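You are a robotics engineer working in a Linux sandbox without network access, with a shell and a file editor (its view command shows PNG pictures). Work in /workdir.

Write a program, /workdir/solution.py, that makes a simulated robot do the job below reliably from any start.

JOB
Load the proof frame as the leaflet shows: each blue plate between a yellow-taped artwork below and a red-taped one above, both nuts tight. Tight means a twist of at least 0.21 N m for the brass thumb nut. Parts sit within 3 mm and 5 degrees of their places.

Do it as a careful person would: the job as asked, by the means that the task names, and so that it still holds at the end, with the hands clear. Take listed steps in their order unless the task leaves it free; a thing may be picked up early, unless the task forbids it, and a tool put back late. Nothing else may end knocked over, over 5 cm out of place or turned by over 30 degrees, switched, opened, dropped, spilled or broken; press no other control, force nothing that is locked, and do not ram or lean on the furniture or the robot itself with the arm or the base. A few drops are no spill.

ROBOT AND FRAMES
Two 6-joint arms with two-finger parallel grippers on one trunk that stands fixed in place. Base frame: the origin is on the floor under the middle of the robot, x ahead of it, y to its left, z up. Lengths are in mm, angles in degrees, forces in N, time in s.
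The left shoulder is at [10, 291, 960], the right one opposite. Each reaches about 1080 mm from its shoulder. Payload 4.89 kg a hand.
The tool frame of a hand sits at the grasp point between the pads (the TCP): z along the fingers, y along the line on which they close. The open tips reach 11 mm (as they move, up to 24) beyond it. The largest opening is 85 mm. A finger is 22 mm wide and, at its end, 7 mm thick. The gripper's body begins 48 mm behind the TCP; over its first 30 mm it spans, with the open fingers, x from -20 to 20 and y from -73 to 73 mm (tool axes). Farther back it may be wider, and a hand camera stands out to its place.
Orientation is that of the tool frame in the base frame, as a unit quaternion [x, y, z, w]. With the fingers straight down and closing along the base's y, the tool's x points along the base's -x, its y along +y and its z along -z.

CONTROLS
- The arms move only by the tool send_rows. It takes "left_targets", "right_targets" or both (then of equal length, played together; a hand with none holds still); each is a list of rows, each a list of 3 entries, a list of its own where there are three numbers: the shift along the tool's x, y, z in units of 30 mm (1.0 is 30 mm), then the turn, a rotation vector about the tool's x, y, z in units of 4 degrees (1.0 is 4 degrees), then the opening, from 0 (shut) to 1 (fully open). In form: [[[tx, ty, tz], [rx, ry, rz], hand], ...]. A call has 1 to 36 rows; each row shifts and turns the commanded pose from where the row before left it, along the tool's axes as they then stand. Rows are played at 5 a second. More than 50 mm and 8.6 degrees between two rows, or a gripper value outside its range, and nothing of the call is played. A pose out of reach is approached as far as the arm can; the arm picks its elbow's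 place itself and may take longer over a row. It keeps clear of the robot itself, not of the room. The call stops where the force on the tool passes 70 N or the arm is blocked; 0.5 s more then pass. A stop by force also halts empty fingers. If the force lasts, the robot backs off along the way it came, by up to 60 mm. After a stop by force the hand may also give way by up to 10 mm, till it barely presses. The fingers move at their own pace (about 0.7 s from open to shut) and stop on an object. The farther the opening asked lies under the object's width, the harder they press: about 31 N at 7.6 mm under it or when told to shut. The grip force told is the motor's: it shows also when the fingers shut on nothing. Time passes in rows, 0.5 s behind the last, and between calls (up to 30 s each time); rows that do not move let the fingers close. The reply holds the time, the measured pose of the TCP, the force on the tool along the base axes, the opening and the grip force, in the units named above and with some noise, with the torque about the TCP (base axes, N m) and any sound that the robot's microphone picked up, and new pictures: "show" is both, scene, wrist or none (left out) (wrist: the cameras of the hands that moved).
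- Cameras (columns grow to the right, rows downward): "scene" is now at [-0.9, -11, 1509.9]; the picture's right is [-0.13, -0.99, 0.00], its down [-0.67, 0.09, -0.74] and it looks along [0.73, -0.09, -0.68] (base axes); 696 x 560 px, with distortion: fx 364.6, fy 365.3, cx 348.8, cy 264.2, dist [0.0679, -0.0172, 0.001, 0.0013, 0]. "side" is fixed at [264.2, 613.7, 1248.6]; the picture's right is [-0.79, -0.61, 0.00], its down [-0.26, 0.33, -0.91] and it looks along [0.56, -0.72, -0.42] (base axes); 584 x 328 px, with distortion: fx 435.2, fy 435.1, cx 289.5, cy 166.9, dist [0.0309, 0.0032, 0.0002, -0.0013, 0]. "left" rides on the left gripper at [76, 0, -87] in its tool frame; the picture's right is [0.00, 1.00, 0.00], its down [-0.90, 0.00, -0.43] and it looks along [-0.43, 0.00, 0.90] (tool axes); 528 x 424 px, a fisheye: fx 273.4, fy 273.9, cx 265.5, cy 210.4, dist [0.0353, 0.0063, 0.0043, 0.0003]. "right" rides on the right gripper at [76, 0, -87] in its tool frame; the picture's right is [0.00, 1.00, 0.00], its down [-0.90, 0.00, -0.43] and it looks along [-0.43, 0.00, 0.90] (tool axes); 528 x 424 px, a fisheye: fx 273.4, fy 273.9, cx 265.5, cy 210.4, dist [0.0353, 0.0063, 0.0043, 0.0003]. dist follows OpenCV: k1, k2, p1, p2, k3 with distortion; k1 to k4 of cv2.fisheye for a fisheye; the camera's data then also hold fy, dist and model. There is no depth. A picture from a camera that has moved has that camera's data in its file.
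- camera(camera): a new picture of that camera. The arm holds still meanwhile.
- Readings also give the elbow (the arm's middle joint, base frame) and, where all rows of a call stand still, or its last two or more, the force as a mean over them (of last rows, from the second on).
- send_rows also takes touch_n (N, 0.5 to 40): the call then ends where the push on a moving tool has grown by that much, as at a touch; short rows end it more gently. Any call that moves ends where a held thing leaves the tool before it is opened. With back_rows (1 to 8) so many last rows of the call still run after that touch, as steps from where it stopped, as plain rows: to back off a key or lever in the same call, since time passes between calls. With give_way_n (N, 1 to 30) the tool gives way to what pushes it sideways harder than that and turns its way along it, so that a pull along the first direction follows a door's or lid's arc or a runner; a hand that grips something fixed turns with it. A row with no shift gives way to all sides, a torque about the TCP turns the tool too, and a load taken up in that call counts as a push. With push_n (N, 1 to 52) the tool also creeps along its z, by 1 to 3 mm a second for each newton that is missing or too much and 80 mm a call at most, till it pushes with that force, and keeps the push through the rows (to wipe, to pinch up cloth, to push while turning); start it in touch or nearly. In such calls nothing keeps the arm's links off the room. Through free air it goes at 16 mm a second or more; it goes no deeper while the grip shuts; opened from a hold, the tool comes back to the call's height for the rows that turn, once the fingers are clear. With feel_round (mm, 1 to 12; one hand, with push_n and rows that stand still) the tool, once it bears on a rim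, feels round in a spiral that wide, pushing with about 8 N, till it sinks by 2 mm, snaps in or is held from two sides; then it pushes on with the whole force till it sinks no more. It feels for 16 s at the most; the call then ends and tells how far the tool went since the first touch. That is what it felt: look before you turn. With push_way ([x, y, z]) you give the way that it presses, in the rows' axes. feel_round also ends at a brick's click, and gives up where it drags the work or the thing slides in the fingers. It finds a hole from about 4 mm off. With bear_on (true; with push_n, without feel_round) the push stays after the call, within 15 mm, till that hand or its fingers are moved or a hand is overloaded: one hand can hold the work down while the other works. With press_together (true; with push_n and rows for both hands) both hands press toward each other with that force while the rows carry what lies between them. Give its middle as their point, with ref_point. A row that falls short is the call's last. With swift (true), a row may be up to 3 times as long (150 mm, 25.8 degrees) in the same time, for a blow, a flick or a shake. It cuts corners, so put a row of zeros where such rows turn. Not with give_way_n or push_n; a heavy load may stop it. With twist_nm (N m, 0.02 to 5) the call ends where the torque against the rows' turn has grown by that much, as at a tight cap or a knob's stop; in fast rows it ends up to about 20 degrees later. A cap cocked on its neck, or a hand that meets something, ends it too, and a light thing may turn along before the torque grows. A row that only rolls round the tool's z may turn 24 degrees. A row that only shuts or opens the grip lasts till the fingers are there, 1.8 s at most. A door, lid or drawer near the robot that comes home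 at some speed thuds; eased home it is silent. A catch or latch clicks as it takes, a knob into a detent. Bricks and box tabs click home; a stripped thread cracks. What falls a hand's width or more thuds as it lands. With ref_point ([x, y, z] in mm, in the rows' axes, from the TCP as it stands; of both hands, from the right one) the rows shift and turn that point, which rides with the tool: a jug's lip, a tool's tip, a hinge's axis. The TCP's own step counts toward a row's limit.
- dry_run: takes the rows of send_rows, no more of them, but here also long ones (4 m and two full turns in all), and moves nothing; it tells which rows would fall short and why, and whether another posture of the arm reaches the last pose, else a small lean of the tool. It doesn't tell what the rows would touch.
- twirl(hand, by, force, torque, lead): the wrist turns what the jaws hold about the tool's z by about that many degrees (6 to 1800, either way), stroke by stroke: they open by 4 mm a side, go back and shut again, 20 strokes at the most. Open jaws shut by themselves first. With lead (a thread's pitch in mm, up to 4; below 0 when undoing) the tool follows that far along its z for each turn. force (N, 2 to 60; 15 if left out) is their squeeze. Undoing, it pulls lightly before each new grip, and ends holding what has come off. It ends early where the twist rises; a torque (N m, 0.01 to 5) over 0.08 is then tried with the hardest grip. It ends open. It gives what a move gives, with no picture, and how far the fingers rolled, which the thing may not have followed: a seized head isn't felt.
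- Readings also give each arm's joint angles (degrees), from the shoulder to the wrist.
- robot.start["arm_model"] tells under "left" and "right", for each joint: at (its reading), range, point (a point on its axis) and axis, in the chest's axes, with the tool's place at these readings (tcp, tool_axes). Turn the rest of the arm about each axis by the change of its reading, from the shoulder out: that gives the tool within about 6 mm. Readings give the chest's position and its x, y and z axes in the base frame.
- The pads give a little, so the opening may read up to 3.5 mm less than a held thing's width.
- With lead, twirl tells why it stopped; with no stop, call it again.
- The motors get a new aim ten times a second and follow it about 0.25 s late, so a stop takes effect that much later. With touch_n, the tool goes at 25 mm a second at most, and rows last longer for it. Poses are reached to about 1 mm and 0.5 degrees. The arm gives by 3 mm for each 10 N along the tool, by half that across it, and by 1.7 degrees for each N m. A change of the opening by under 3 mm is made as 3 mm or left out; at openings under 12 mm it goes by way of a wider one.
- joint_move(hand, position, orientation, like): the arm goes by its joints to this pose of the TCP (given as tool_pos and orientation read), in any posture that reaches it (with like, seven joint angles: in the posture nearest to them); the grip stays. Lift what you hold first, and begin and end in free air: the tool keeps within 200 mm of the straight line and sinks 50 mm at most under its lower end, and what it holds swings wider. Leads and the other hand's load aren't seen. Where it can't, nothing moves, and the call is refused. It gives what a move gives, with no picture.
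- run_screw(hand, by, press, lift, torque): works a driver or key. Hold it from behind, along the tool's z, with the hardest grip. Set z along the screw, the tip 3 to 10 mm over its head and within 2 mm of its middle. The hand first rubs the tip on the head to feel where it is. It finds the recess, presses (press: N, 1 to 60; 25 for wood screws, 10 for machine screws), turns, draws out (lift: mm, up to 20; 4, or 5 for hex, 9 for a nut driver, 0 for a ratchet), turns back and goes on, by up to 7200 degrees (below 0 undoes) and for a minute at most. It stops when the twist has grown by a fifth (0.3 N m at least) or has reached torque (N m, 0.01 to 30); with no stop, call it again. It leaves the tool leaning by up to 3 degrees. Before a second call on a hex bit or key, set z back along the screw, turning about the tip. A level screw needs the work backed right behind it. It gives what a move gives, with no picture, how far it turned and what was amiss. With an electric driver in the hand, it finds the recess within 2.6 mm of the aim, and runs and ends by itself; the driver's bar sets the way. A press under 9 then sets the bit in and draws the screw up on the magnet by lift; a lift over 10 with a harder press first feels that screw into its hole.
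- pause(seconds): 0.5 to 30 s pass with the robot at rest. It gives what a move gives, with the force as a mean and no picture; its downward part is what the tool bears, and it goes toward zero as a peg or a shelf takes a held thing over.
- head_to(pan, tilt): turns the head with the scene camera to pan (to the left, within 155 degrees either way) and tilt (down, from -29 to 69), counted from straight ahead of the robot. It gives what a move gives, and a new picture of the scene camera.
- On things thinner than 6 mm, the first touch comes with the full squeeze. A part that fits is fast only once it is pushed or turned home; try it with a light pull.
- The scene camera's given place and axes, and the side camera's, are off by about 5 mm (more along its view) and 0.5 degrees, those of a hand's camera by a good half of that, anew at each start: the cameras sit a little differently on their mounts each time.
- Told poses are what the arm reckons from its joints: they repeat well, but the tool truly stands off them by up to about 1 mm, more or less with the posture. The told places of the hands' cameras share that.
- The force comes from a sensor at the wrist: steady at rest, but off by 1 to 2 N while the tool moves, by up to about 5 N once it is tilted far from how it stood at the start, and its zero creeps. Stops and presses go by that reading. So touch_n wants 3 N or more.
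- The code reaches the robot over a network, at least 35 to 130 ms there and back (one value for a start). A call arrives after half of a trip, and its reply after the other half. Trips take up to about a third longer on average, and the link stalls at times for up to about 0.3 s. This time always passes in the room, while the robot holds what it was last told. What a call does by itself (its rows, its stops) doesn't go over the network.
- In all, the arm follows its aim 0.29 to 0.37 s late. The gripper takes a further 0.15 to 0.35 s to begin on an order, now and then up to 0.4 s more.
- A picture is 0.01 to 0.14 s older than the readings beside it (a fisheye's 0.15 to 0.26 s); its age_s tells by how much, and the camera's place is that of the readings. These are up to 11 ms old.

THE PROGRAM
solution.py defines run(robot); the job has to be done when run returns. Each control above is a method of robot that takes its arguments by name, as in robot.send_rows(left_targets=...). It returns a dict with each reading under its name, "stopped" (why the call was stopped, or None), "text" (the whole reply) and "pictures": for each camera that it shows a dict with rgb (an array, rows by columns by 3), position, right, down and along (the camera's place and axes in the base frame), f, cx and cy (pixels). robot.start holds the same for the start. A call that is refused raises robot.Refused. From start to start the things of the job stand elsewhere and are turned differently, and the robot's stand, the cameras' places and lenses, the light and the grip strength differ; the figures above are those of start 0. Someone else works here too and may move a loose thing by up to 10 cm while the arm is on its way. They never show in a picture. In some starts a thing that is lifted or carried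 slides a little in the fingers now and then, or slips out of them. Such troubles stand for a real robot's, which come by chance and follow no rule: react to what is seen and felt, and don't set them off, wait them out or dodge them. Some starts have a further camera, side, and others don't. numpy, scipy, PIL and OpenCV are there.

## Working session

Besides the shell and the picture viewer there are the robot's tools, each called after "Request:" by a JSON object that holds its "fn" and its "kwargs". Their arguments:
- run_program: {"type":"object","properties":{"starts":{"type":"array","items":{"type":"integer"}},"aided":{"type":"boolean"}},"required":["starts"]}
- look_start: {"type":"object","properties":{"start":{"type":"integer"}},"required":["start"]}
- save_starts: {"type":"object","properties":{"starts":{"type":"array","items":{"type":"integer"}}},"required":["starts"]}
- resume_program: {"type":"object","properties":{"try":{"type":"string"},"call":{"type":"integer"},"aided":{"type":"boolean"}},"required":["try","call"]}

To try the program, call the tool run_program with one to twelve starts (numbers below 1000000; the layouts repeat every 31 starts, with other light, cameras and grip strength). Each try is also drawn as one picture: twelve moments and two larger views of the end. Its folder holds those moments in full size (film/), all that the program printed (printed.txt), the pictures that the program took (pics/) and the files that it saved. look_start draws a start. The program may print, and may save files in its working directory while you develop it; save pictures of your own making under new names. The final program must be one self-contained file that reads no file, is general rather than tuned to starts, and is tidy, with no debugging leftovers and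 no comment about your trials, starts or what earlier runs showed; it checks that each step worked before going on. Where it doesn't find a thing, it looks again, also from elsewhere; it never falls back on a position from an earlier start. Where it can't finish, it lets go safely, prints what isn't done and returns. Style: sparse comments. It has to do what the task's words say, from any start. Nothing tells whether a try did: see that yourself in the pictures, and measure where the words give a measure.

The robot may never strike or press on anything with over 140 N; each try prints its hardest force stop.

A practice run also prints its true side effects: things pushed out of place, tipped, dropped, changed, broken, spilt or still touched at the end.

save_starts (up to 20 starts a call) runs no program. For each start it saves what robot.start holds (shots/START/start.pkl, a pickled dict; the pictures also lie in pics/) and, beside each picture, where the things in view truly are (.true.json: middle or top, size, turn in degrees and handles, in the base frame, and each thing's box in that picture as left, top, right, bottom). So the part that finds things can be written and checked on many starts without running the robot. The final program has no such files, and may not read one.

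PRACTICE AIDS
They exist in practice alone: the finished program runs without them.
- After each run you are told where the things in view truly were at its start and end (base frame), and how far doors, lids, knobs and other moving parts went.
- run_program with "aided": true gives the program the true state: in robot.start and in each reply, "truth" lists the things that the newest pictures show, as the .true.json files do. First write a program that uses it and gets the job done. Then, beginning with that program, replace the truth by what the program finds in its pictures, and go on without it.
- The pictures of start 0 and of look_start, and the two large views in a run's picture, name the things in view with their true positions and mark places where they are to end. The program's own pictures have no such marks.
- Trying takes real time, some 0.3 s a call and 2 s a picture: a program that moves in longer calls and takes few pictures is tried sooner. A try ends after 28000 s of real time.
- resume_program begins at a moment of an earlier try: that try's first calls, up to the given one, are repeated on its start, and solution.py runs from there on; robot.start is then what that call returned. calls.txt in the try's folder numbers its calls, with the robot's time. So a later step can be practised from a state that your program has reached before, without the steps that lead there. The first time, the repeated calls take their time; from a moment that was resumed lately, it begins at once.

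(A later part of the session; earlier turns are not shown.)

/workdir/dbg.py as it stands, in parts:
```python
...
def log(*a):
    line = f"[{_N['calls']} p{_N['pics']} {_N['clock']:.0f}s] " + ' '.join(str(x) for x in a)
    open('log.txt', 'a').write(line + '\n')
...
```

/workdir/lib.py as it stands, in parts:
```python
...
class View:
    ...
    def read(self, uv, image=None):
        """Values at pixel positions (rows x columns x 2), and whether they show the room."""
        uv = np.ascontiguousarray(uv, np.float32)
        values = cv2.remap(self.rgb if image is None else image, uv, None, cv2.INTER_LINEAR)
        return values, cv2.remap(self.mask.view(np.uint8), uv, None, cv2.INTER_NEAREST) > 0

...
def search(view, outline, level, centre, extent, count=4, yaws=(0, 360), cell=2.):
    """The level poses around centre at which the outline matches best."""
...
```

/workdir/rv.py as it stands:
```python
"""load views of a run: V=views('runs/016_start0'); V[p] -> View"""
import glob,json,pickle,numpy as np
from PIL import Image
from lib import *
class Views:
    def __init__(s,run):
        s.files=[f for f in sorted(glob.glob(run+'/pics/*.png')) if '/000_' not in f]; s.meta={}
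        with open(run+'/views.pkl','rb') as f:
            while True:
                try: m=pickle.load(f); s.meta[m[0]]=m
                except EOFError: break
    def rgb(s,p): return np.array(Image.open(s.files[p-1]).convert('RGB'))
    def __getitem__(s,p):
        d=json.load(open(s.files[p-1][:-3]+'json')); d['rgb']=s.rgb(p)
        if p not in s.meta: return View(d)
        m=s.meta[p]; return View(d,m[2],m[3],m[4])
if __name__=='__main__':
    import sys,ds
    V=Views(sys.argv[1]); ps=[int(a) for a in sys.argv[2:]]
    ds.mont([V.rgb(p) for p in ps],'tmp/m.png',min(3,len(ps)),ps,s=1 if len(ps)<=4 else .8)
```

Request:
{"fn": "run_program", "kwargs": {"starts": [3,4,7,9,11,15]}}

```text
start 3: the program ran to its end; ended at 1068 s after 374 calls; force stops 0; side effects: none; picture: runs/022_start3/film.png
truly, at the start (base frame, mm): proof frame base middle [833.0, -79.0, 771.0], turned -93.0 degrees; yellow-taped lower artwork middle [695.0, 176.0, 753.0], turned -86.0 degrees; red-taped upper artwork middle [1019.0, 221.0, 741.0], turned -125.0 degrees; small blue test plate middle [805.0, 247.0, 754.0], turned -89.0 degrees; register pin middle [700.0, 77.0, 757.0], turned -90.0 degrees; register pin middle [700.0, 32.0, 757.0], turned -90.0 degrees; yellow-taped lower artwork middle [933.0, -449.0, 755.0], turned -81.0 degrees; red-taped upper artwork middle [824.0, -378.0, 753.0], turned -87.0 degrees; small blue test plate middle [666.0, -448.0, 754.0], turned -91.0 degrees; register pin middle [700.0, -13.0, 757.0], turned -90.0 degrees; register pin middle [700.0, -58.0, 757.0], turned -90.0 degrees; orange light meter middle [660.0, -17.0, 750.0], turned 157.0 degrees; clear pressure lid middle [940.0, -100.0, 758.0], turned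 -90.0 degrees; brass thumb nut middle [655.0, -86.0, 747.0], turned -79.0 degrees; brass thumb nut middle [673.0, -284.0, 747.0], turned 84.0 degrees
truly, at the end (base frame, mm): proof frame base middle [832.0, -79.0, 771.0], turned -94.0 degrees; yellow-taped lower artwork middle [838.0, 15.0, 770.0], turned -94.0 degrees; red-taped upper artwork middle [838.0, 16.0, 774.0], turned -93.0 degrees; small blue test plate middle [838.0, 15.0, 772.0], turned -94.0 degrees; register pin middle [858.0, 76.0, 770.0], turned -3.0 degrees; register pin middle [851.0, -46.0, 770.0], turned -48.0 degrees; yellow-taped lower artwork middle [827.0, -173.0, 770.0], turned -93.0 degrees; red-taped upper artwork middle [827.0, -174.0, 774.0], turned -93.0 degrees; small blue test plate middle [826.0, -173.0, 772.0], turned -93.0 degrees; register pin middle [846.0, -114.0, 770.0], turned -138.0 degrees; register pin middle [839.0, -236.0, 770.0], turned 178.0 degrees; orange light meter middle [832.0, -80.0, 763.0], turned -120.0 degrees; clear pressure lid middle [831.0, -78.0, 780.0], turned -94.0 degrees; brass thumb nut middle [843.0, 102.0, 792.0], turned -95.0 degrees; brass thumb nut middle [821.0, -261.0, 792.0], turned 66.0 degrees
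Trying again: the grip missed the light meter
Trying again: the right arm stopped in row 3 (right hand): the held thing left the tool; the commanded pose is now the measured one
The frame is loaded and both nuts are tight.

start 4: the program ran to its end; ended at 958 s after 335 calls; force stops 0; side effects: none; picture: runs/022_start4/film.png
truly, at the start (base frame, mm): proof frame base middle [814.0, -143.0, 771.0], turned -85.0 degrees; yellow-taped lower artwork middle [709.0, 174.0, 755.0], turned -90.0 degrees; red-taped upper artwork middle [1005.0, 149.0, 741.0], turned -105.0 degrees; small blue test plate middle [792.0, 202.0, 754.0], turned -93.0 degrees; register pin middle [700.0, 27.0, 757.0], turned -90.0 degrees; register pin middle [700.0, -18.0, 757.0], turned -90.0 degrees; yellow-taped lower artwork middle [905.0, -485.0, 755.0], turned -90.0 degrees; red-taped upper artwork middle [790.0, -505.0, 755.0], turned -88.0 degrees; small blue test plate middle [683.0, -499.0, 754.0], turned -89.0 degrees; register pin middle [700.0, -63.0, 757.0], turned -90.0 degrees; register pin middle [700.0, -108.0, 757.0], turned -90.0 degrees; orange light meter middle [665.0, -157.0, 750.0], turned -125.0 degrees; clear pressure lid middle [940.0, -150.0, 758.0], turned -90.0 degrees; brass thumb nut middle [664.0, -221.0, 747.0], turned -79.0 degrees; brass thumb nut middle [658.0, -302.0, 747.0], turned -96.0 degrees
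truly, at the end (base frame, mm): proof frame base middle [814.0, -143.0, 771.0], turned -85.0 degrees; yellow-taped lower artwork middle [807.0, -48.0, 770.0], turned -85.0 degrees; red-taped upper artwork middle [806.0, -48.0, 774.0], turned -85.0 degrees; small blue test plate middle [806.0, -48.0, 772.0], turned -85.0 degrees; register pin middle [817.0, 14.0, 770.0], turned 6.0 degrees; register pin middle [828.0, -107.0, 770.0], turned -40.0 degrees; yellow-taped lower artwork middle [822.0, -238.0, 770.0], turned -85.0 degrees; red-taped upper artwork middle [823.0, -238.0, 774.0], turned -85.0 degrees; small blue test plate middle [822.0, -237.0, 772.0], turned -85.0 degrees; register pin middle [833.0, -176.0, 770.0], turned -130.0 degrees; register pin middle [844.0, -297.0, 770.0], turned -10.0 degrees; orange light meter middle [814.0, -143.0, 763.0], turned 149.0 degrees; clear pressure lid middle [815.0, -142.0, 780.0], turned -85.0 degrees; brass thumb nut middle [799.0, 39.0, 792.0], turned -89.0 degrees; brass thumb nut middle [830.0, -324.0, 792.0], turned -107.0 degrees; red mesh tin middle [755.0, 690.0, 749.0], turned -90.0 degrees
The frame is loaded and both nuts are tight.

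start 7: the program ran to its end; ended at 981 s after 354 calls; force stops 0; side effects: none; picture: runs/022_start7/film.png
truly, at the start (base frame, mm): proof frame base middle [814.0, -168.0, 771.0], turned -86.0 degrees; yellow-taped lower artwork middle [733.0, 172.0, 755.0], turned -90.0 degrees; red-taped upper artwork middle [959.0, 202.0, 751.0], turned -91.0 degrees; small blue test plate middle [805.0, 185.0, 754.0], turned -90.0 degrees; register pin middle [700.0, 27.0, 757.0], turned -90.0 degrees; register pin middle [700.0, -18.0, 757.0], turned -90.0 degrees; yellow-taped lower artwork middle [906.0, -469.0, 755.0], turned -93.0 degrees; red-taped upper artwork middle [805.0, -485.0, 755.0], turned -90.0 degrees; small blue test plate middle [727.0, -499.0, 754.0], turned -92.0 degrees; register pin middle [700.0, -63.0, 757.0], turned -90.0 degrees; register pin middle [700.0, -108.0, 757.0], turned -90.0 degrees; orange light meter middle [683.0, -338.0, 750.0], turned 155.0 degrees; clear pressure lid middle [940.0, -150.0, 758.0], turned -90.0 degrees; brass thumb nut middle [704.0, -245.0, 747.0], turned -107.0 degrees; brass thumb nut middle [707.0, -196.0, 747.0], turned -86.0 degrees
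truly, at the end (base frame, mm): proof frame base middle [814.0, -168.0, 771.0], turned -86.0 degrees; yellow-taped lower artwork middle [807.0, -73.0, 770.0], turned -86.0 degrees; red-taped upper artwork middle [807.0, -73.0, 774.0], turned -86.0 degrees; small blue test plate middle [806.0, -74.0, 772.0], turned -86.0 degrees; register pin middle [818.0, -12.0, 770.0], turned -161.0 degrees; register pin middle [827.0, -133.0, 770.0], turned -40.0 degrees; yellow-taped lower artwork middle [821.0, -263.0, 770.0], turned -86.0 degrees; red-taped upper artwork middle [821.0, -263.0, 774.0], turned -86.0 degrees; small blue test plate middle [821.0, -263.0, 772.0], turned -86.0 degrees; register pin middle [832.0, -201.0, 770.0], turned -131.0 degrees; register pin middle [841.0, -323.0, 770.0], turned -11.0 degrees; orange light meter middle [813.0, -168.0, 763.0], turned 70.0 degrees; clear pressure lid middle [814.0, -168.0, 780.0], turned -86.0 degrees; brass thumb nut middle [827.0, -350.0, 792.0], turned -76.0 degrees; brass thumb nut middle [800.0, 13.0, 792.0], turned -93.0 degrees; red mesh tin middle [755.0, 690.0, 749.0], turned -90.0 degrees
Trying again: the grip missed the red-taped artwork
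The frame is loaded and both nuts are tight.

start 9: the program ran to its end; ended at 523 s after 277 calls; force stops 0; side effects: none; picture: runs/022_start9/film.png
truly, at the start (base frame, mm): proof frame base middle [882.0, -67.0, 771.0], turned -90.0 degrees; yellow-taped lower artwork middle [749.0, 254.0, 755.0], turned -88.0 degrees; red-taped upper artwork middle [955.0, 235.0, 755.0], turned -90.0 degrees; small blue test plate middle [870.0, 252.0, 754.0], turned -88.0 degrees; register pin middle [750.0, 77.0, 757.0], turned -90.0 degrees; register pin middle [750.0, 32.0, 757.0], turned -90.0 degrees; yellow-taped lower artwork middle [937.0, -449.0, 755.0], turned -87.0 degrees; red-taped upper artwork middle [856.0, -417.0, 755.0], turned -88.0 degrees; small blue test plate middle [778.0, -452.0, 754.0], turned -91.0 degrees; register pin middle [750.0, -13.0, 757.0], turned -90.0 degrees; register pin middle [750.0, -58.0, 757.0], turned -90.0 degrees; orange light meter middle [767.0, -207.0, 750.0], turned 79.0 degrees; clear pressure lid middle [990.0, -100.0, 758.0], turned -90.0 degrees; brass thumb nut middle [747.0, -102.0, 747.0], turned 62.0 degrees; brass thumb nut middle [714.0, -266.0, 747.0], turned -142.0 degrees
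truly, at the end (base frame, mm): proof frame base middle [882.0, -67.0, 771.0], turned -90.0 degrees; yellow-taped lower artwork middle [882.0, 29.0, 770.0], turned -90.0 degrees; red-taped upper artwork middle [882.0, 29.0, 774.0], turned -90.0 degrees; small blue test plate middle [882.0, 28.0, 772.0], turned -90.0 degrees; register pin middle [898.0, 89.0, 770.0], turned -180.0 degrees; register pin middle [898.0, -32.0, 770.0], turned -45.0 degrees; yellow-taped lower artwork middle [883.0, -162.0, 770.0], turned -90.0 degrees; red-taped upper artwork middle [883.0, -161.0, 774.0], turned -90.0 degrees; small blue test plate middle [883.0, -161.0, 772.0], turned -90.0 degrees; register pin middle [898.0, -101.0, 770.0], turned -135.0 degrees; register pin middle [898.0, -223.0, 770.0], turned -15.0 degrees; orange light meter middle [882.0, -66.0, 763.0], turned -11.0 degrees; clear pressure lid middle [990.0, -100.0, 758.0], turned -90.0 degrees; brass thumb nut middle [747.0, -102.0, 747.0], turned 62.0 degrees; brass thumb nut middle [714.0, -266.0, 747.0], turned -142.0 degrees
Trying again: there is no way to take the lid
Trying again: there is no way to take the lid
Trying again: there is no way to take the lid
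Trying again: there is no way to take the lid
Trying again: there is no way to take the lid
Trying again: there is no way to take the lid
Trying again: there is no way to take the lid
Trying again: there is no way to take the lid
Trying again: there is no way to take the lid
Stopped: a lid would not go into its seat
Not done: 1 x lid, 2 x thumb nut, tightening 2 x thumb nut

start 11: the program ran to its end; ended at 585 s after 288 calls; force stops 0; side effects: none; picture: runs/022_start11/film.png
truly, at the start (base frame, mm): proof frame base middle [821.0, -279.0, 771.0], turned -94.0 degrees; yellow-taped lower artwork middle [745.0, 67.0, 755.0], turned -88.0 degrees; red-taped upper artwork middle [991.0, 59.0, 741.0], turned -92.0 degrees; small blue test plate middle [820.0, 70.0, 754.0], turned -88.0 degrees; register pin middle [700.0, -73.0, 757.0], turned -90.0 degrees; register pin middle [700.0, -118.0, 757.0], turned -90.0 degrees; yellow-taped lower artwork middle [976.0, -563.0, 741.0], turned -90.0 degrees; red-taped upper artwork middle [860.0, -600.0, 755.0], turned -91.0 degrees; small blue test plate middle [673.0, -561.0, 754.0], turned -101.0 degrees; register pin middle [700.0, -163.0, 757.0], turned -90.0 degrees; register pin middle [700.0, -208.0, 757.0], turned -90.0 degrees; orange light meter middle [647.0, -332.0, 750.0], turned -5.0 degrees; clear pressure lid middle [940.0, -250.0, 758.0], turned -90.0 degrees; brass thumb nut middle [712.0, -330.0, 747.0], turned -94.0 degrees; brass thumb nut middle [668.0, -412.0, 747.0], turned 158.0 degrees
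truly, at the end (base frame, mm): proof frame base middle [821.0, -279.0, 771.0], turned -94.0 degrees; yellow-taped lower artwork middle [745.0, 67.0, 755.0], turned -88.0 degrees; red-taped upper artwork middle [991.0, 59.0, 741.0], turned -92.0 degrees; small blue test plate middle [820.0, 70.0, 754.0], turned -88.0 degrees; register pin middle [849.0, -125.0, 770.0], turned -169.0 degrees; register pin middle [840.0, -246.0, 770.0], turned -49.0 degrees; yellow-taped lower artwork middle [814.0, -373.0, 770.0], turned 86.0 degrees; red-taped upper artwork middle [860.0, -600.0, 755.0], turned -90.0 degrees; small blue test plate middle [673.0, -561.0, 754.0], turned -101.0 degrees; register pin middle [834.0, -314.0, 770.0], turned -139.0 degrees; register pin middle [825.0, -436.0, 770.0], turned 176.0 degrees; orange light meter middle [821.0, -280.0, 763.0], turned 80.0 degrees; clear pressure lid middle [940.0, -250.0, 758.0], turned -90.0 degrees; brass thumb nut middle [712.0, -330.0, 747.0], turned -94.0 degrees; brass thumb nut middle [668.0, -412.0, 747.0], turned 158.0 degrees; red mesh tin middle [755.0, 590.0, 749.0], turned -90.0 degrees
Trying again: the right arm stopped in row 7 (right hand): the held thing left the tool; the commanded pose is now the measured one
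Trying again: the yellow-taped artwork is not in its seat
Trying again: the yellow-taped artwork is not where it was
Trying again: a yellow-taped artwork is nowhere in sight
Trying again: a yellow-taped artwork is nowhere in sight
Trying again: a yellow-taped artwork is nowhere in sight
Trying again: a yellow-taped artwork is nowhere in sight
Trying again: a yellow-taped artwork is nowhere in sight
Trying again: a yellow-taped artwork is nowhere in sight
Trying again: a yellow-taped artwork is nowhere in sight
Stopped: a yellow-taped artwork would not go into its seat
Not done: 2 x yellow-taped artwork, 2 x blue plate, 2 x red-taped artwork, 1 x lid, 2 x thumb nut, tightening 2 x thumb nut

start 15: the program ran to its end; ended at 1112 s after 375 calls; force stops 0; side effects: none; picture: runs/022_start15/film.png
truly, at the start (base frame, mm): proof frame base middle [816.0, -275.0, 771.0], turned 93.0 degrees; yellow-taped lower artwork middle [726.0, 70.0, 755.0], turned -87.0 degrees; red-taped upper artwork middle [1001.0, 101.0, 741.0], turned -93.0 degrees; small blue test plate middle [818.0, 69.0, 754.0], turned -92.0 degrees; register pin middle [700.0, -73.0, 757.0], turned -90.0 degrees; register pin middle [700.0, -118.0, 757.0], turned -90.0 degrees; yellow-taped lower artwork middle [1023.0, -567.0, 741.0], turned -72.0 degrees; red-taped upper artwork middle [792.0, -569.0, 755.0], turned -93.0 degrees; small blue test plate middle [689.0, -573.0, 754.0], turned -87.0 degrees; register pin middle [700.0, -163.0, 757.0], turned -90.0 degrees; register pin middle [700.0, -208.0, 757.0], turned -90.0 degrees; orange light meter middle [669.0, -258.0, 750.0], turned -91.0 degrees; clear pressure lid middle [940.0, -250.0, 758.0], turned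 -90.0 degrees; brass thumb nut middle [687.0, -310.0, 747.0], turned -50.0 degrees; brass thumb nut middle [671.0, -373.0, 747.0], turned -72.0 degrees
truly, at the end (base frame, mm): proof frame base middle [816.0, -275.0, 771.0], turned 93.0 degrees; yellow-taped lower artwork middle [811.0, -180.0, 770.0], turned 93.0 degrees; red-taped upper artwork middle [812.0, -181.0, 774.0], turned 93.0 degrees; small blue test plate middle [812.0, -181.0, 772.0], turned 93.0 degrees; register pin middle [792.0, -120.0, 770.0], turned -177.0 degrees; register pin middle [799.0, -242.0, 770.0], turned -131.0 degrees; yellow-taped lower artwork middle [821.0, -371.0, 770.0], turned 93.0 degrees; red-taped upper artwork middle [821.0, -371.0, 774.0], turned 93.0 degrees; small blue test plate middle [821.0, -371.0, 772.0], turned 93.0 degrees; orange light meter middle [817.0, -275.0, 763.0], turned -163.0 degrees; clear pressure lid middle [816.0, -275.0, 780.0], turned 93.0 degrees; brass thumb nut middle [807.0, -93.0, 792.0], turned -59.0 degrees; brass thumb nut middle [826.0, -457.0, 792.0], turned -80.0 degrees; red mesh tin middle [755.0, 590.0, 749.0], turned -90.0 degrees; brown sample box right front ear middle [727.0, 697.0, 741.0], turned to -0.0 degrees (shut 90.0, open 0.0)
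truly, parts that move: brown sample box right front ear turns from 90 (shut) to 0 (open) degrees: -0 at the start, -0 to -0 on the way, -0 at the end
The frame is loaded and both nuts are tight.
```

```bash
cd /workdir; awk '/== bring yellow/{f=1} f' runs/022_start11/log.txt | cut -c1-210 | head -36
```

```text
[119 p32 242s] == bring yellow
[119 p32 242s] plan yellow [ 977.2 -563.   740.6] y-89.7 t0.5 -> right c66 [ 977.2 -508.9  762.5] y94 l[-0.9 12. ] o72 hold[-54.2   0.2  21.9] goal [ 814.7 -373.6  769.8] y-94.1 t0.0
[122 p33 250s]   refit yellow [ 976.3 -562.9  740.6] y-89.8 t0.3 d [-0.1 -1.   0. ] [-0.4  0.2 -0.1] 1.0
[122 p33 250s] plan yellow [ 976.3 -562.9  740.6] y-89.8 t0.3 -> right c63 [ 976.3 -508.4  762.1] y94 l[-0.7  9. ] o72 hold[-54.6   0.1  21.3] goal [ 814.7 -373.6  769.8] y-94.1 t0.0
[127 p33 260s]     send_rows {'touch_n': 3} [976.9, -509.0, 757.4] F [0.1, -0.9, 1.4] op 72.4 stopped in row 8 (right hand): the force on the tool changed by as much as was asked; the commanded pose now l 
[132 p34 270s]   refit yellow [ 974.  -562.   825.5] y-86.8 t2.1 d [ 0.2 -2.7 -0.5] [-1.6  1.1 -0.9] 0.54
[132 p34 270s]   refit yellow [ 972.7 -562.1  826. ] y-89.7 t0.7 d [ 0.3 -4.1  0.1] [ 0.1  0.1 -3.9] 0.99
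[132 p34 270s]   took yellow op 56.8 hold [-54.4   0.5  20.5]
[133 p34 273s]     send_rows {} [879.9, -393.6, 847.9] F [0.3, -0.6, 0.4] op 1.6 stopped in row 7 (right hand): the held thing left the tool; the commanded pose is now the measured one 
[133 p34 273s] TROUBLE the right arm stopped in row 7 (right hand): the held thing left the tool; the commanded pose is now the measured one
[133 p34 273s] RECOVER
[136 p35 279s]   find nut ['[ 711.7 -330.5  740.8] y0.0 t0.0 s0.80']
[136 p35 279s]   refit nut [ 711.7 -330.5  740.8] y0.0 t0.0 d [ 0.1 -0.1  0. ] [0. 0. 0.] 0.8
[136 p35 279s]   find yellow ['[ 877.  -487.1  751.6] y98.7 t4.2 s0.78']
[136 p35 279s]   find blue ['[ 674.  -561.5  752.9] y-100.3 t0.1 s1.00']
[136 p35 279s]   find red ['[ 860.7 -599.8  753.9] y-90.3 t0.6 s0.99']
[136 p35 279s]   refit red [ 860.7 -599.8  754. ] y-90.2 t0.5 d [-0.1 -0.1  0.5] [0.2 0.2 0.2] 0.99
[136 p35 279s] == bring yellow
[136 p35 279s] plan yellow [ 877.  -487.1  751.6] y98.7 t4.2 -> right c28 [ 879.3 -501.7  766.4] y-81 l[-0. -0.] o70 hold[-15.9  -0.   13.7] goal [ 814.7 -373.6  769.8] y-94.1 t0.0
[139 p36 286s]   refit yellow [ 875.9 -486.3  754.6] y99.3 t4.0 d [0.8 1.  3.1] [ 0.4 -0.3  0.5] 0.68
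[139 p36 286s] plan yellow [ 875.9 -486.3  754.6] y99.3 t4.0 -> right c28 [ 878.3 -500.9  769.3] y-81 l[-0. -0.] o70 hold[-15.8   0.1  13.6] goal [ 814.7 -373.6  769.8] y-94.1 t0.0
[147 p37 298s]   refit yellow [ 875.6 -486.6  829.8] y99.3 t1.8 d [ 0. -0. -1.] [-0.7 -2.3 -0.2] 0.6
[147 p37 298s]   refit yellow [ 875.6 -486.6  829.8] y99.3 t1.8 d [ 0. -0. -1.] [-0.7 -2.3 -0.2] 0.6
[147 p37 298s]   took yellow op 56.0 hold [-15.4  -0.1  15. ]
[150 p38 308s]   refit yellow [ 814.6 -372.7  807. ] y-94.4 t1.0 d [-0.1 -0.1  2.4] [ 0.9  0.7 -0.1] 0.55
[150 p38 308s]   refit yellow [ 814.6 -372.7  806.9] y-94.4 t1.0 d [-0.1 -0.1  2.4] [ 0.9  0.7 -0.1] 0.55
[150 p38 308s]   base True [ 820.8 -278.5  740.8] y-94.1 t0.0
[152 p38 314s]     send_rows {'touch_n': 4.5} [815.3, -357.8, 782.7] F [0.7, -0.8, 1.4] op 56.0 stopped in row 16 (right hand): the force on the tool changed by as much as was asked; the commanded pose now  
[152 p38 314s]   insert True err [-0.3 -0.6  0.5] [ 0.1 -0.1  0.1]
[155 p39 318s]   refit yellow [ 814.1 -373.4  770. ] y-94.0 t0.6 d [0.1 0.1 0.2] [0.  0.6 0.1] 0.43
[155 p39 318s]   lies_right yellow False [-0.1  0.2  0.5]
[155 p39 318s] TROUBLE the yellow-taped artwork is not in its seat
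[155 p39 318s] RECOVER
[157 p40 322s]   refit nut [ 711.2 -330.8  740.8] y0.0 t0.0 d [-0.5 -0.3  0. ] [0. 0. 0.] 0.0
[157 p40 322s]   refit yellow [ 814.1 -373.5  769.7] y-93.8 t0.4 d [ 0.3 -0.1 -0.6] [-0.2  0.5  0.2] 0.43
[157 p40 322s]   find blue ['[ 674.  -561.5  754.2] y79.6 t0.8 s1.00']
```

```bash
cd /workdir && grep "survey\|calibrated" runs/022_start9/log.txt | cut -c1-520; grep -m1 -A5 "== bring lid" runs/022_start9/log.txt | cut -c1-210; echo ---3; grep -B5 -A4 TROUBLE runs/022_start3/log.txt | cut -c1-200; echo ---7;  grep -B4 -A9 TROUBLE runs/022_start7/log.txt | cut -c1-200
```

```text
[13 p6 26s] calibrated right [ 76.8  -2.3 -87.8] base [882.1 -66.4 739.5] y-90.1 t0.0
[30 p14 67s] calibrated left [ 75.3  -1.6 -89.9] base [881.7 -66.6 739. ] y-89.9 t0.0
[34 p16 75s] survey holder [750.3  10.1 739. ] y90.1 t0.0; stand [989.9 -99.9 739. ] y-90.1 t0.0; leaflet [1037.9 -100.   739. ] y-90.1 t54.0; rack [ 855.6 -435.3  739. ] y-0.1 t0.0; rack [854.3 234.5 739. ] y0.0 t0.0; lid [989.9 -99.9 753. ] y89.9 t0.0; nut [ 714.8 -265.4  739. ] y0.0 t0.0; meter [ 767.5 -206.4  739. ] y0.0 t0.0; nut [ 748.  -101.5  739. ] y0.0 t0.0; yellow [ 937.  -449.4  752. ] y-87.7 t0.2; blue [ 777.4 -451.6  751.4] y-91.4 t0.6; red [ 855.7 -417.4  751.3] y-88.3 t0.8; yellow [747.9 253.1 752.6
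[258 p59 500s] == bring lid
[258 p59 500s] TROUBLE there is no way to take the lid
[258 p59 500s] RECOVER
[260 p60 505s] == bring lid
[260 p60 505s] TROUBLE there is no way to take the lid
[260 p60 505s] RECOVER
---3
[34 p16 75s] survey holder [700.6   9.7 739.6] y90.0 t0.0; stand [ 940.8 -100.1  739.6] y-89.9 t0.0; leaflet [ 988.8 -100.   739.6] y-89.9 t54.0; rack [ 822.9 -435.6  739.6] y-0.0 t0.0; rack [804.3 23
[34 p16 75s] == bring meter
[34 p16 75s] plan meter [660.8 -17.7 739.6] y0.0 t0.0 -> right c9 [660.8 -17.7 773.9] y0 l[-0. -0.] o50 hold[ 0.   0.  34.3] goal [832.8 -79.3 752.1] y86.7 t0.0
[38 p17 86s]   refit meter [660.2 -16.6 738.5] y0.0 t0.0 d [-0.6  1.2  0. ] [0. 0. 0.] 0.97
[38 p17 86s] plan meter [660.2 -16.6 738.5] y0.0 t0.0 -> right c3 [660.2 -16.6 772.8] y0 l[-0. -0.] o50 hold[ 0.   0.  34.3] goal [832.8 -79.3 751. ] y86.7 t0.0
[43 p17 95s] TROUBLE the grip missed the light meter
[43 p17 95s] RECOVER
[47 p18 100s]   find meter ['[663.8  49.8 738.5] y0.0 t0.0 s0.89']
[47 p18 100s]   refit meter [673.3 -14.4 738.5] y0.0 t0.0 d [13.1  2.1  0. ] [0. 0. 0.] 0.0
[47 p18 100s]   find nut ['[ 673.5 -284.4  738.5] y0.0 t0.0 s0.90', '[654.9 -85.3 738.5] y0.0 t0.0 s0.67']
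--
[270 p60 545s] plan lid [ 940.8 -100.1  752.5] y90.1 t0.0 -> right c29 [ 940.8 -105.3  770.9] y-90 l[  0. -20.] o70 hold[-5.2  0.  18.4] goal [832.9 -79.2 774.5] y-93.3 t0.0
[274 p62 551s]   base True [832.7 -79.3 738.5] y-93.4 t0.0
[274 p62 551s]   refit lid [ 939.9 -100.1  752.5] y90.0 t0.0 d [-0.   0.9  0. ] [ 0.  0. -0.] 0.97
[274 p62 551s] plan lid [ 939.9 -100.1  752.5] y-90.0 t0.0 -> right c26 [ 939.9 -104.1  770.6] y-90 l[  0. -16.] o70 hold[ 4.  -0.  18.1] goal [832.7 -79.3 774.5] y-93.4 t0.0
[280 p62 566s]     send_rows {} [938.1, -105.1, 844.8] F [0.0, -0.4, -2.0] op 45.6 stopped in row 3 (right hand): the held thing left the tool; the commanded pose is now the measured one 
[280 p62 566s] TROUBLE the right arm stopped in row 3 (right hand): the held thing left the tool; the commanded pose is now the measured one
[280 p62 566s] RECOVER
[283 p63 572s] == bring lid
[283 p63 572s] SWEEP ('lid', array([ 938.1, -105.1,  844.8]))
[285 p64 574s]   find lid ['[ 941.  -100.9  752.5] y90.0 t0.0 s0.96', '[ 941.  -119.8  752.5] y90.0 t0.0 s0.76', '[941.1 -77.8 752.5] y90.0 t0.0 s0.74', '[941.1  -6.5 752.5] y90.0 t0.0 s0.62']
---7
[205 p53 392s] plan red [957.3 202.4 748.7] y-90.6 t18.6 -> left c49 [958.4 261.1 760.3] y89 l[0. 4.] o70 hold[-58.7  -3.3  11.3] goal [803.3 185.2 753.7] y90.3 t0.0
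[208 p54 402s]   refit red [958.2 201.6 749. ] y-90.8 t18.7 d [0.8 0.7 0.5] [-0.1 -0.2 -0.4] 1.0
[208 p54 402s] plan red [958.2 201.6 749. ] y-90.8 t18.7 -> left c49 [959.5 260.3 760.3] y89 l[0.1 4. ] o70 hold[-58.6  -3.3  11.4] goal [803.3 185.2 753.7] y90.3 t0.0
[213 p54 413s]     send_rows {'touch_n': 3} [959.1, 260.2, 756.4] F [0.2, -0.6, 0.2] op 70.8 stopped in row 9 (left hand): the force on the tool changed by as much as was asked; the commanded pose now
[215 p54 420s] TROUBLE the grip missed the red-taped artwork
[215 p54 420s] RECOVER
[219 p55 428s]   find red ['[975.1 201.8 738.9] y-90.8 t0.4 s0.98']
[219 p55 428s]   refit red [975.1 201.8 738.9] y-90.8 t0.4 d [-0.5 19.3 -4.1] [18.3  0.5  0.1] 0.98
[219 p55 428s] == bring red
[219 p55 428s] plan red [975.1 201.8 738.9] y-90.8 t0.4 -> left c85 [975.9 260.4 762.4] y93 l[-1.7 30. ] o71 hold[-58.6  -0.2  23.5] goal [806.1 -73.6 772.7] y-85.5 t0.0
[222 p56 435s]   refit red [975.4 201.4 739.7] y-91.1 t0.2 d [0.3 0.3 0.8] [ 0.4 -0.2 -0.3] 1.0
[222 p56 435s] plan red [975.4 201.4 739.7] y-91.1 t0.2 -> left c64 [976.6 258.9 762.3] y93 l[-1.3 25. ] o71 hold[-57.4  -0.   22.8] goal [806.1 -73.6 772.7] y-85.5 t0.0
[227 p56 444s]     send_rows {'touch_n': 3} [976.4, 256.8, 758.6] F [-0.1, -0.6, 0.4] op 71.2 stopped in row 7 (left hand): the force on the tool changed by as much as was asked; the commanded pose no
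[232 p57 453s]   refit red [972.9 201.5 825.2] y-91.1 t0.2 d [-0.3 -4.   0.1] [ 0.3  0.1 -3.7] 1.0
```

```bash
cd /workdir && python - <<'EOF'
import re,glob,numpy as np
for f in sorted(glob.glob('runs/01[67]_*/log.txt')+glob.glob('runs/022_*/log.txt')):
    L=open(f).read().split('\n'); out=[]; prev=''
    for l in L:
        m=re.search(r'refit (yellow|blue|red) \[\s*(\S+)\s+(\S+)\s+(\S+?)\s*\].* d \[(.*?)\] \[(.*?)\] (\S+)',l)
        if m and float(m[4])>795 and float(m[7])>.7:
            d=np.array(m[5].split(),float); r=np.array(m[6].split(),float)
            if np.abs(d).max()>1.8 or np.abs(r[1:]).max()>2:
                s=f'{l[:14]} {m[1]} z{m[4]} d{d} r{r}'
                if s!=prev: out.append(s)
                prev=s
        m=re.search(r'insert (\w+) err \[(.*?)\] \[(.*?)\]',l)
        if m:
            d=np.array(m[2].split(),float)
            if m[1]!='True' or np.abs(d[:2]).max()>1.3: out.append(l[:90])
        if 'feel_round' in l: out.append(l[:130])
        if 'TEXT' in l: out.append(l[:150])
    print(f, *out[:9], sep='\n   ')
EOF
```

```text
runs/016_start0/log.txt
   [153 p39 301s]   insert True err [0.6 1.5 0.1] [ 0.2 -0.  -0.1]
runs/016_start1/log.txt
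   [427 p101 801s]     send_rows {'push_n': 9, 'feel_round': 3.5} [803.4, -295.6, 818.8] F [-0.2, 0.8, 0.7] op 28.8 stopped in row 6 
runs/017_start2/log.txt
runs/017_start3/log.txt
   [52 p19 111s]     send_rows {'push_n': 9, 'feel_round': 3.5} [832.4, -79.1, 785.4] F [0.6, -0.2, 0.6] op 31.6 stopped in row 6 (ri
   [102 p29 208s]     send_rows {'push_n': 9, 'feel_round': 3.5} [849.9, -47.1, 795.2] F [-0.4, -0.3, -0.3] op 8.0 stopped in row 6 (
   [120 p32 249s]     send_rows {'push_n': 9, 'feel_round': 3.5} [857.1, 75.4, 798.2] F [1.5, 0.2, 1.2] op 8.0 stopped in row 6 (left
runs/017_start4/log.txt
runs/017_start6/log.txt
   [286 p66 595s]     send_rows {'push_n': 9, 'feel_round': 3.5} [867.6, -230.1, 792.6] F [-0.3, -0.4, 0.9] op 56.4 stopped in row 6 
runs/022_start11/log.txt
   [101 p29 208s]     send_rows {'push_n': 9, 'feel_round': 3.5} [838.2, -247.3, 798.2] F [1.5, -0.2, 1.2] op 8.0 stopped in row 6 (r
   [132 p34 270s] yellow z826. d[ 0.3 -4.1  0.1] r[ 0.1  0.1 -3.9]
runs/022_start15/log.txt
   [129 p34 264s] yellow z826. d[0.  0.1 1. ] r[ 0.3  0.1 -4. ]
   [238 p55 527s] red z827.1 d[-0.3 -4.1 -0.1] r[ 0.7  0.1 -3.9]
runs/022_start3/log.txt
   [81 p25 166s]     send_rows {'push_n': 9, 'feel_round': 3.5} [839.1, -238.2, 796.7] F [-0.9, -0.2, 1.1] op 8.0 stopped in row 6 (r
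   [223 p52 442s] red z824.9 d[ 0.7 -2.1  0. ] r[0.1 0.1 4.1]
   [302 p68 620s]   insert True err [-1.6 -1.2  4.8] [-0.4  0.3  0.1]
runs/022_start4/log.txt
   [215 p51 430s] red z826. d[-0.7  1.9  0.3] r[ 0.5  0.5 -4.1]
runs/022_start7/log.txt
   [232 p57 453s] red z825.2 d[-0.3 -4.   0.1] r[ 0.3  0.1 -3.7]
runs/022_start9/log.txt
   [101 p29 205s]     send_rows {'push_n': 9, 'feel_round': 3.5} [895.7, -34.8, 797.6] F [-1.4, 0.9, 1.0] op 8.0 stopped in row 6 (ri
   [193 p47 378s]   insert False err [-0.3 -0.5 35.3] [ 0.3  0.7 -0.1]
```

```bash
cd /workdir && python rv.py runs/022_start11 33 34 35 36 39 40; sed -n '/\[186 /,/\[205 /p' runs/022_start9/log.txt | cut -c1-200 | head -14
```

```text
(no output)
```

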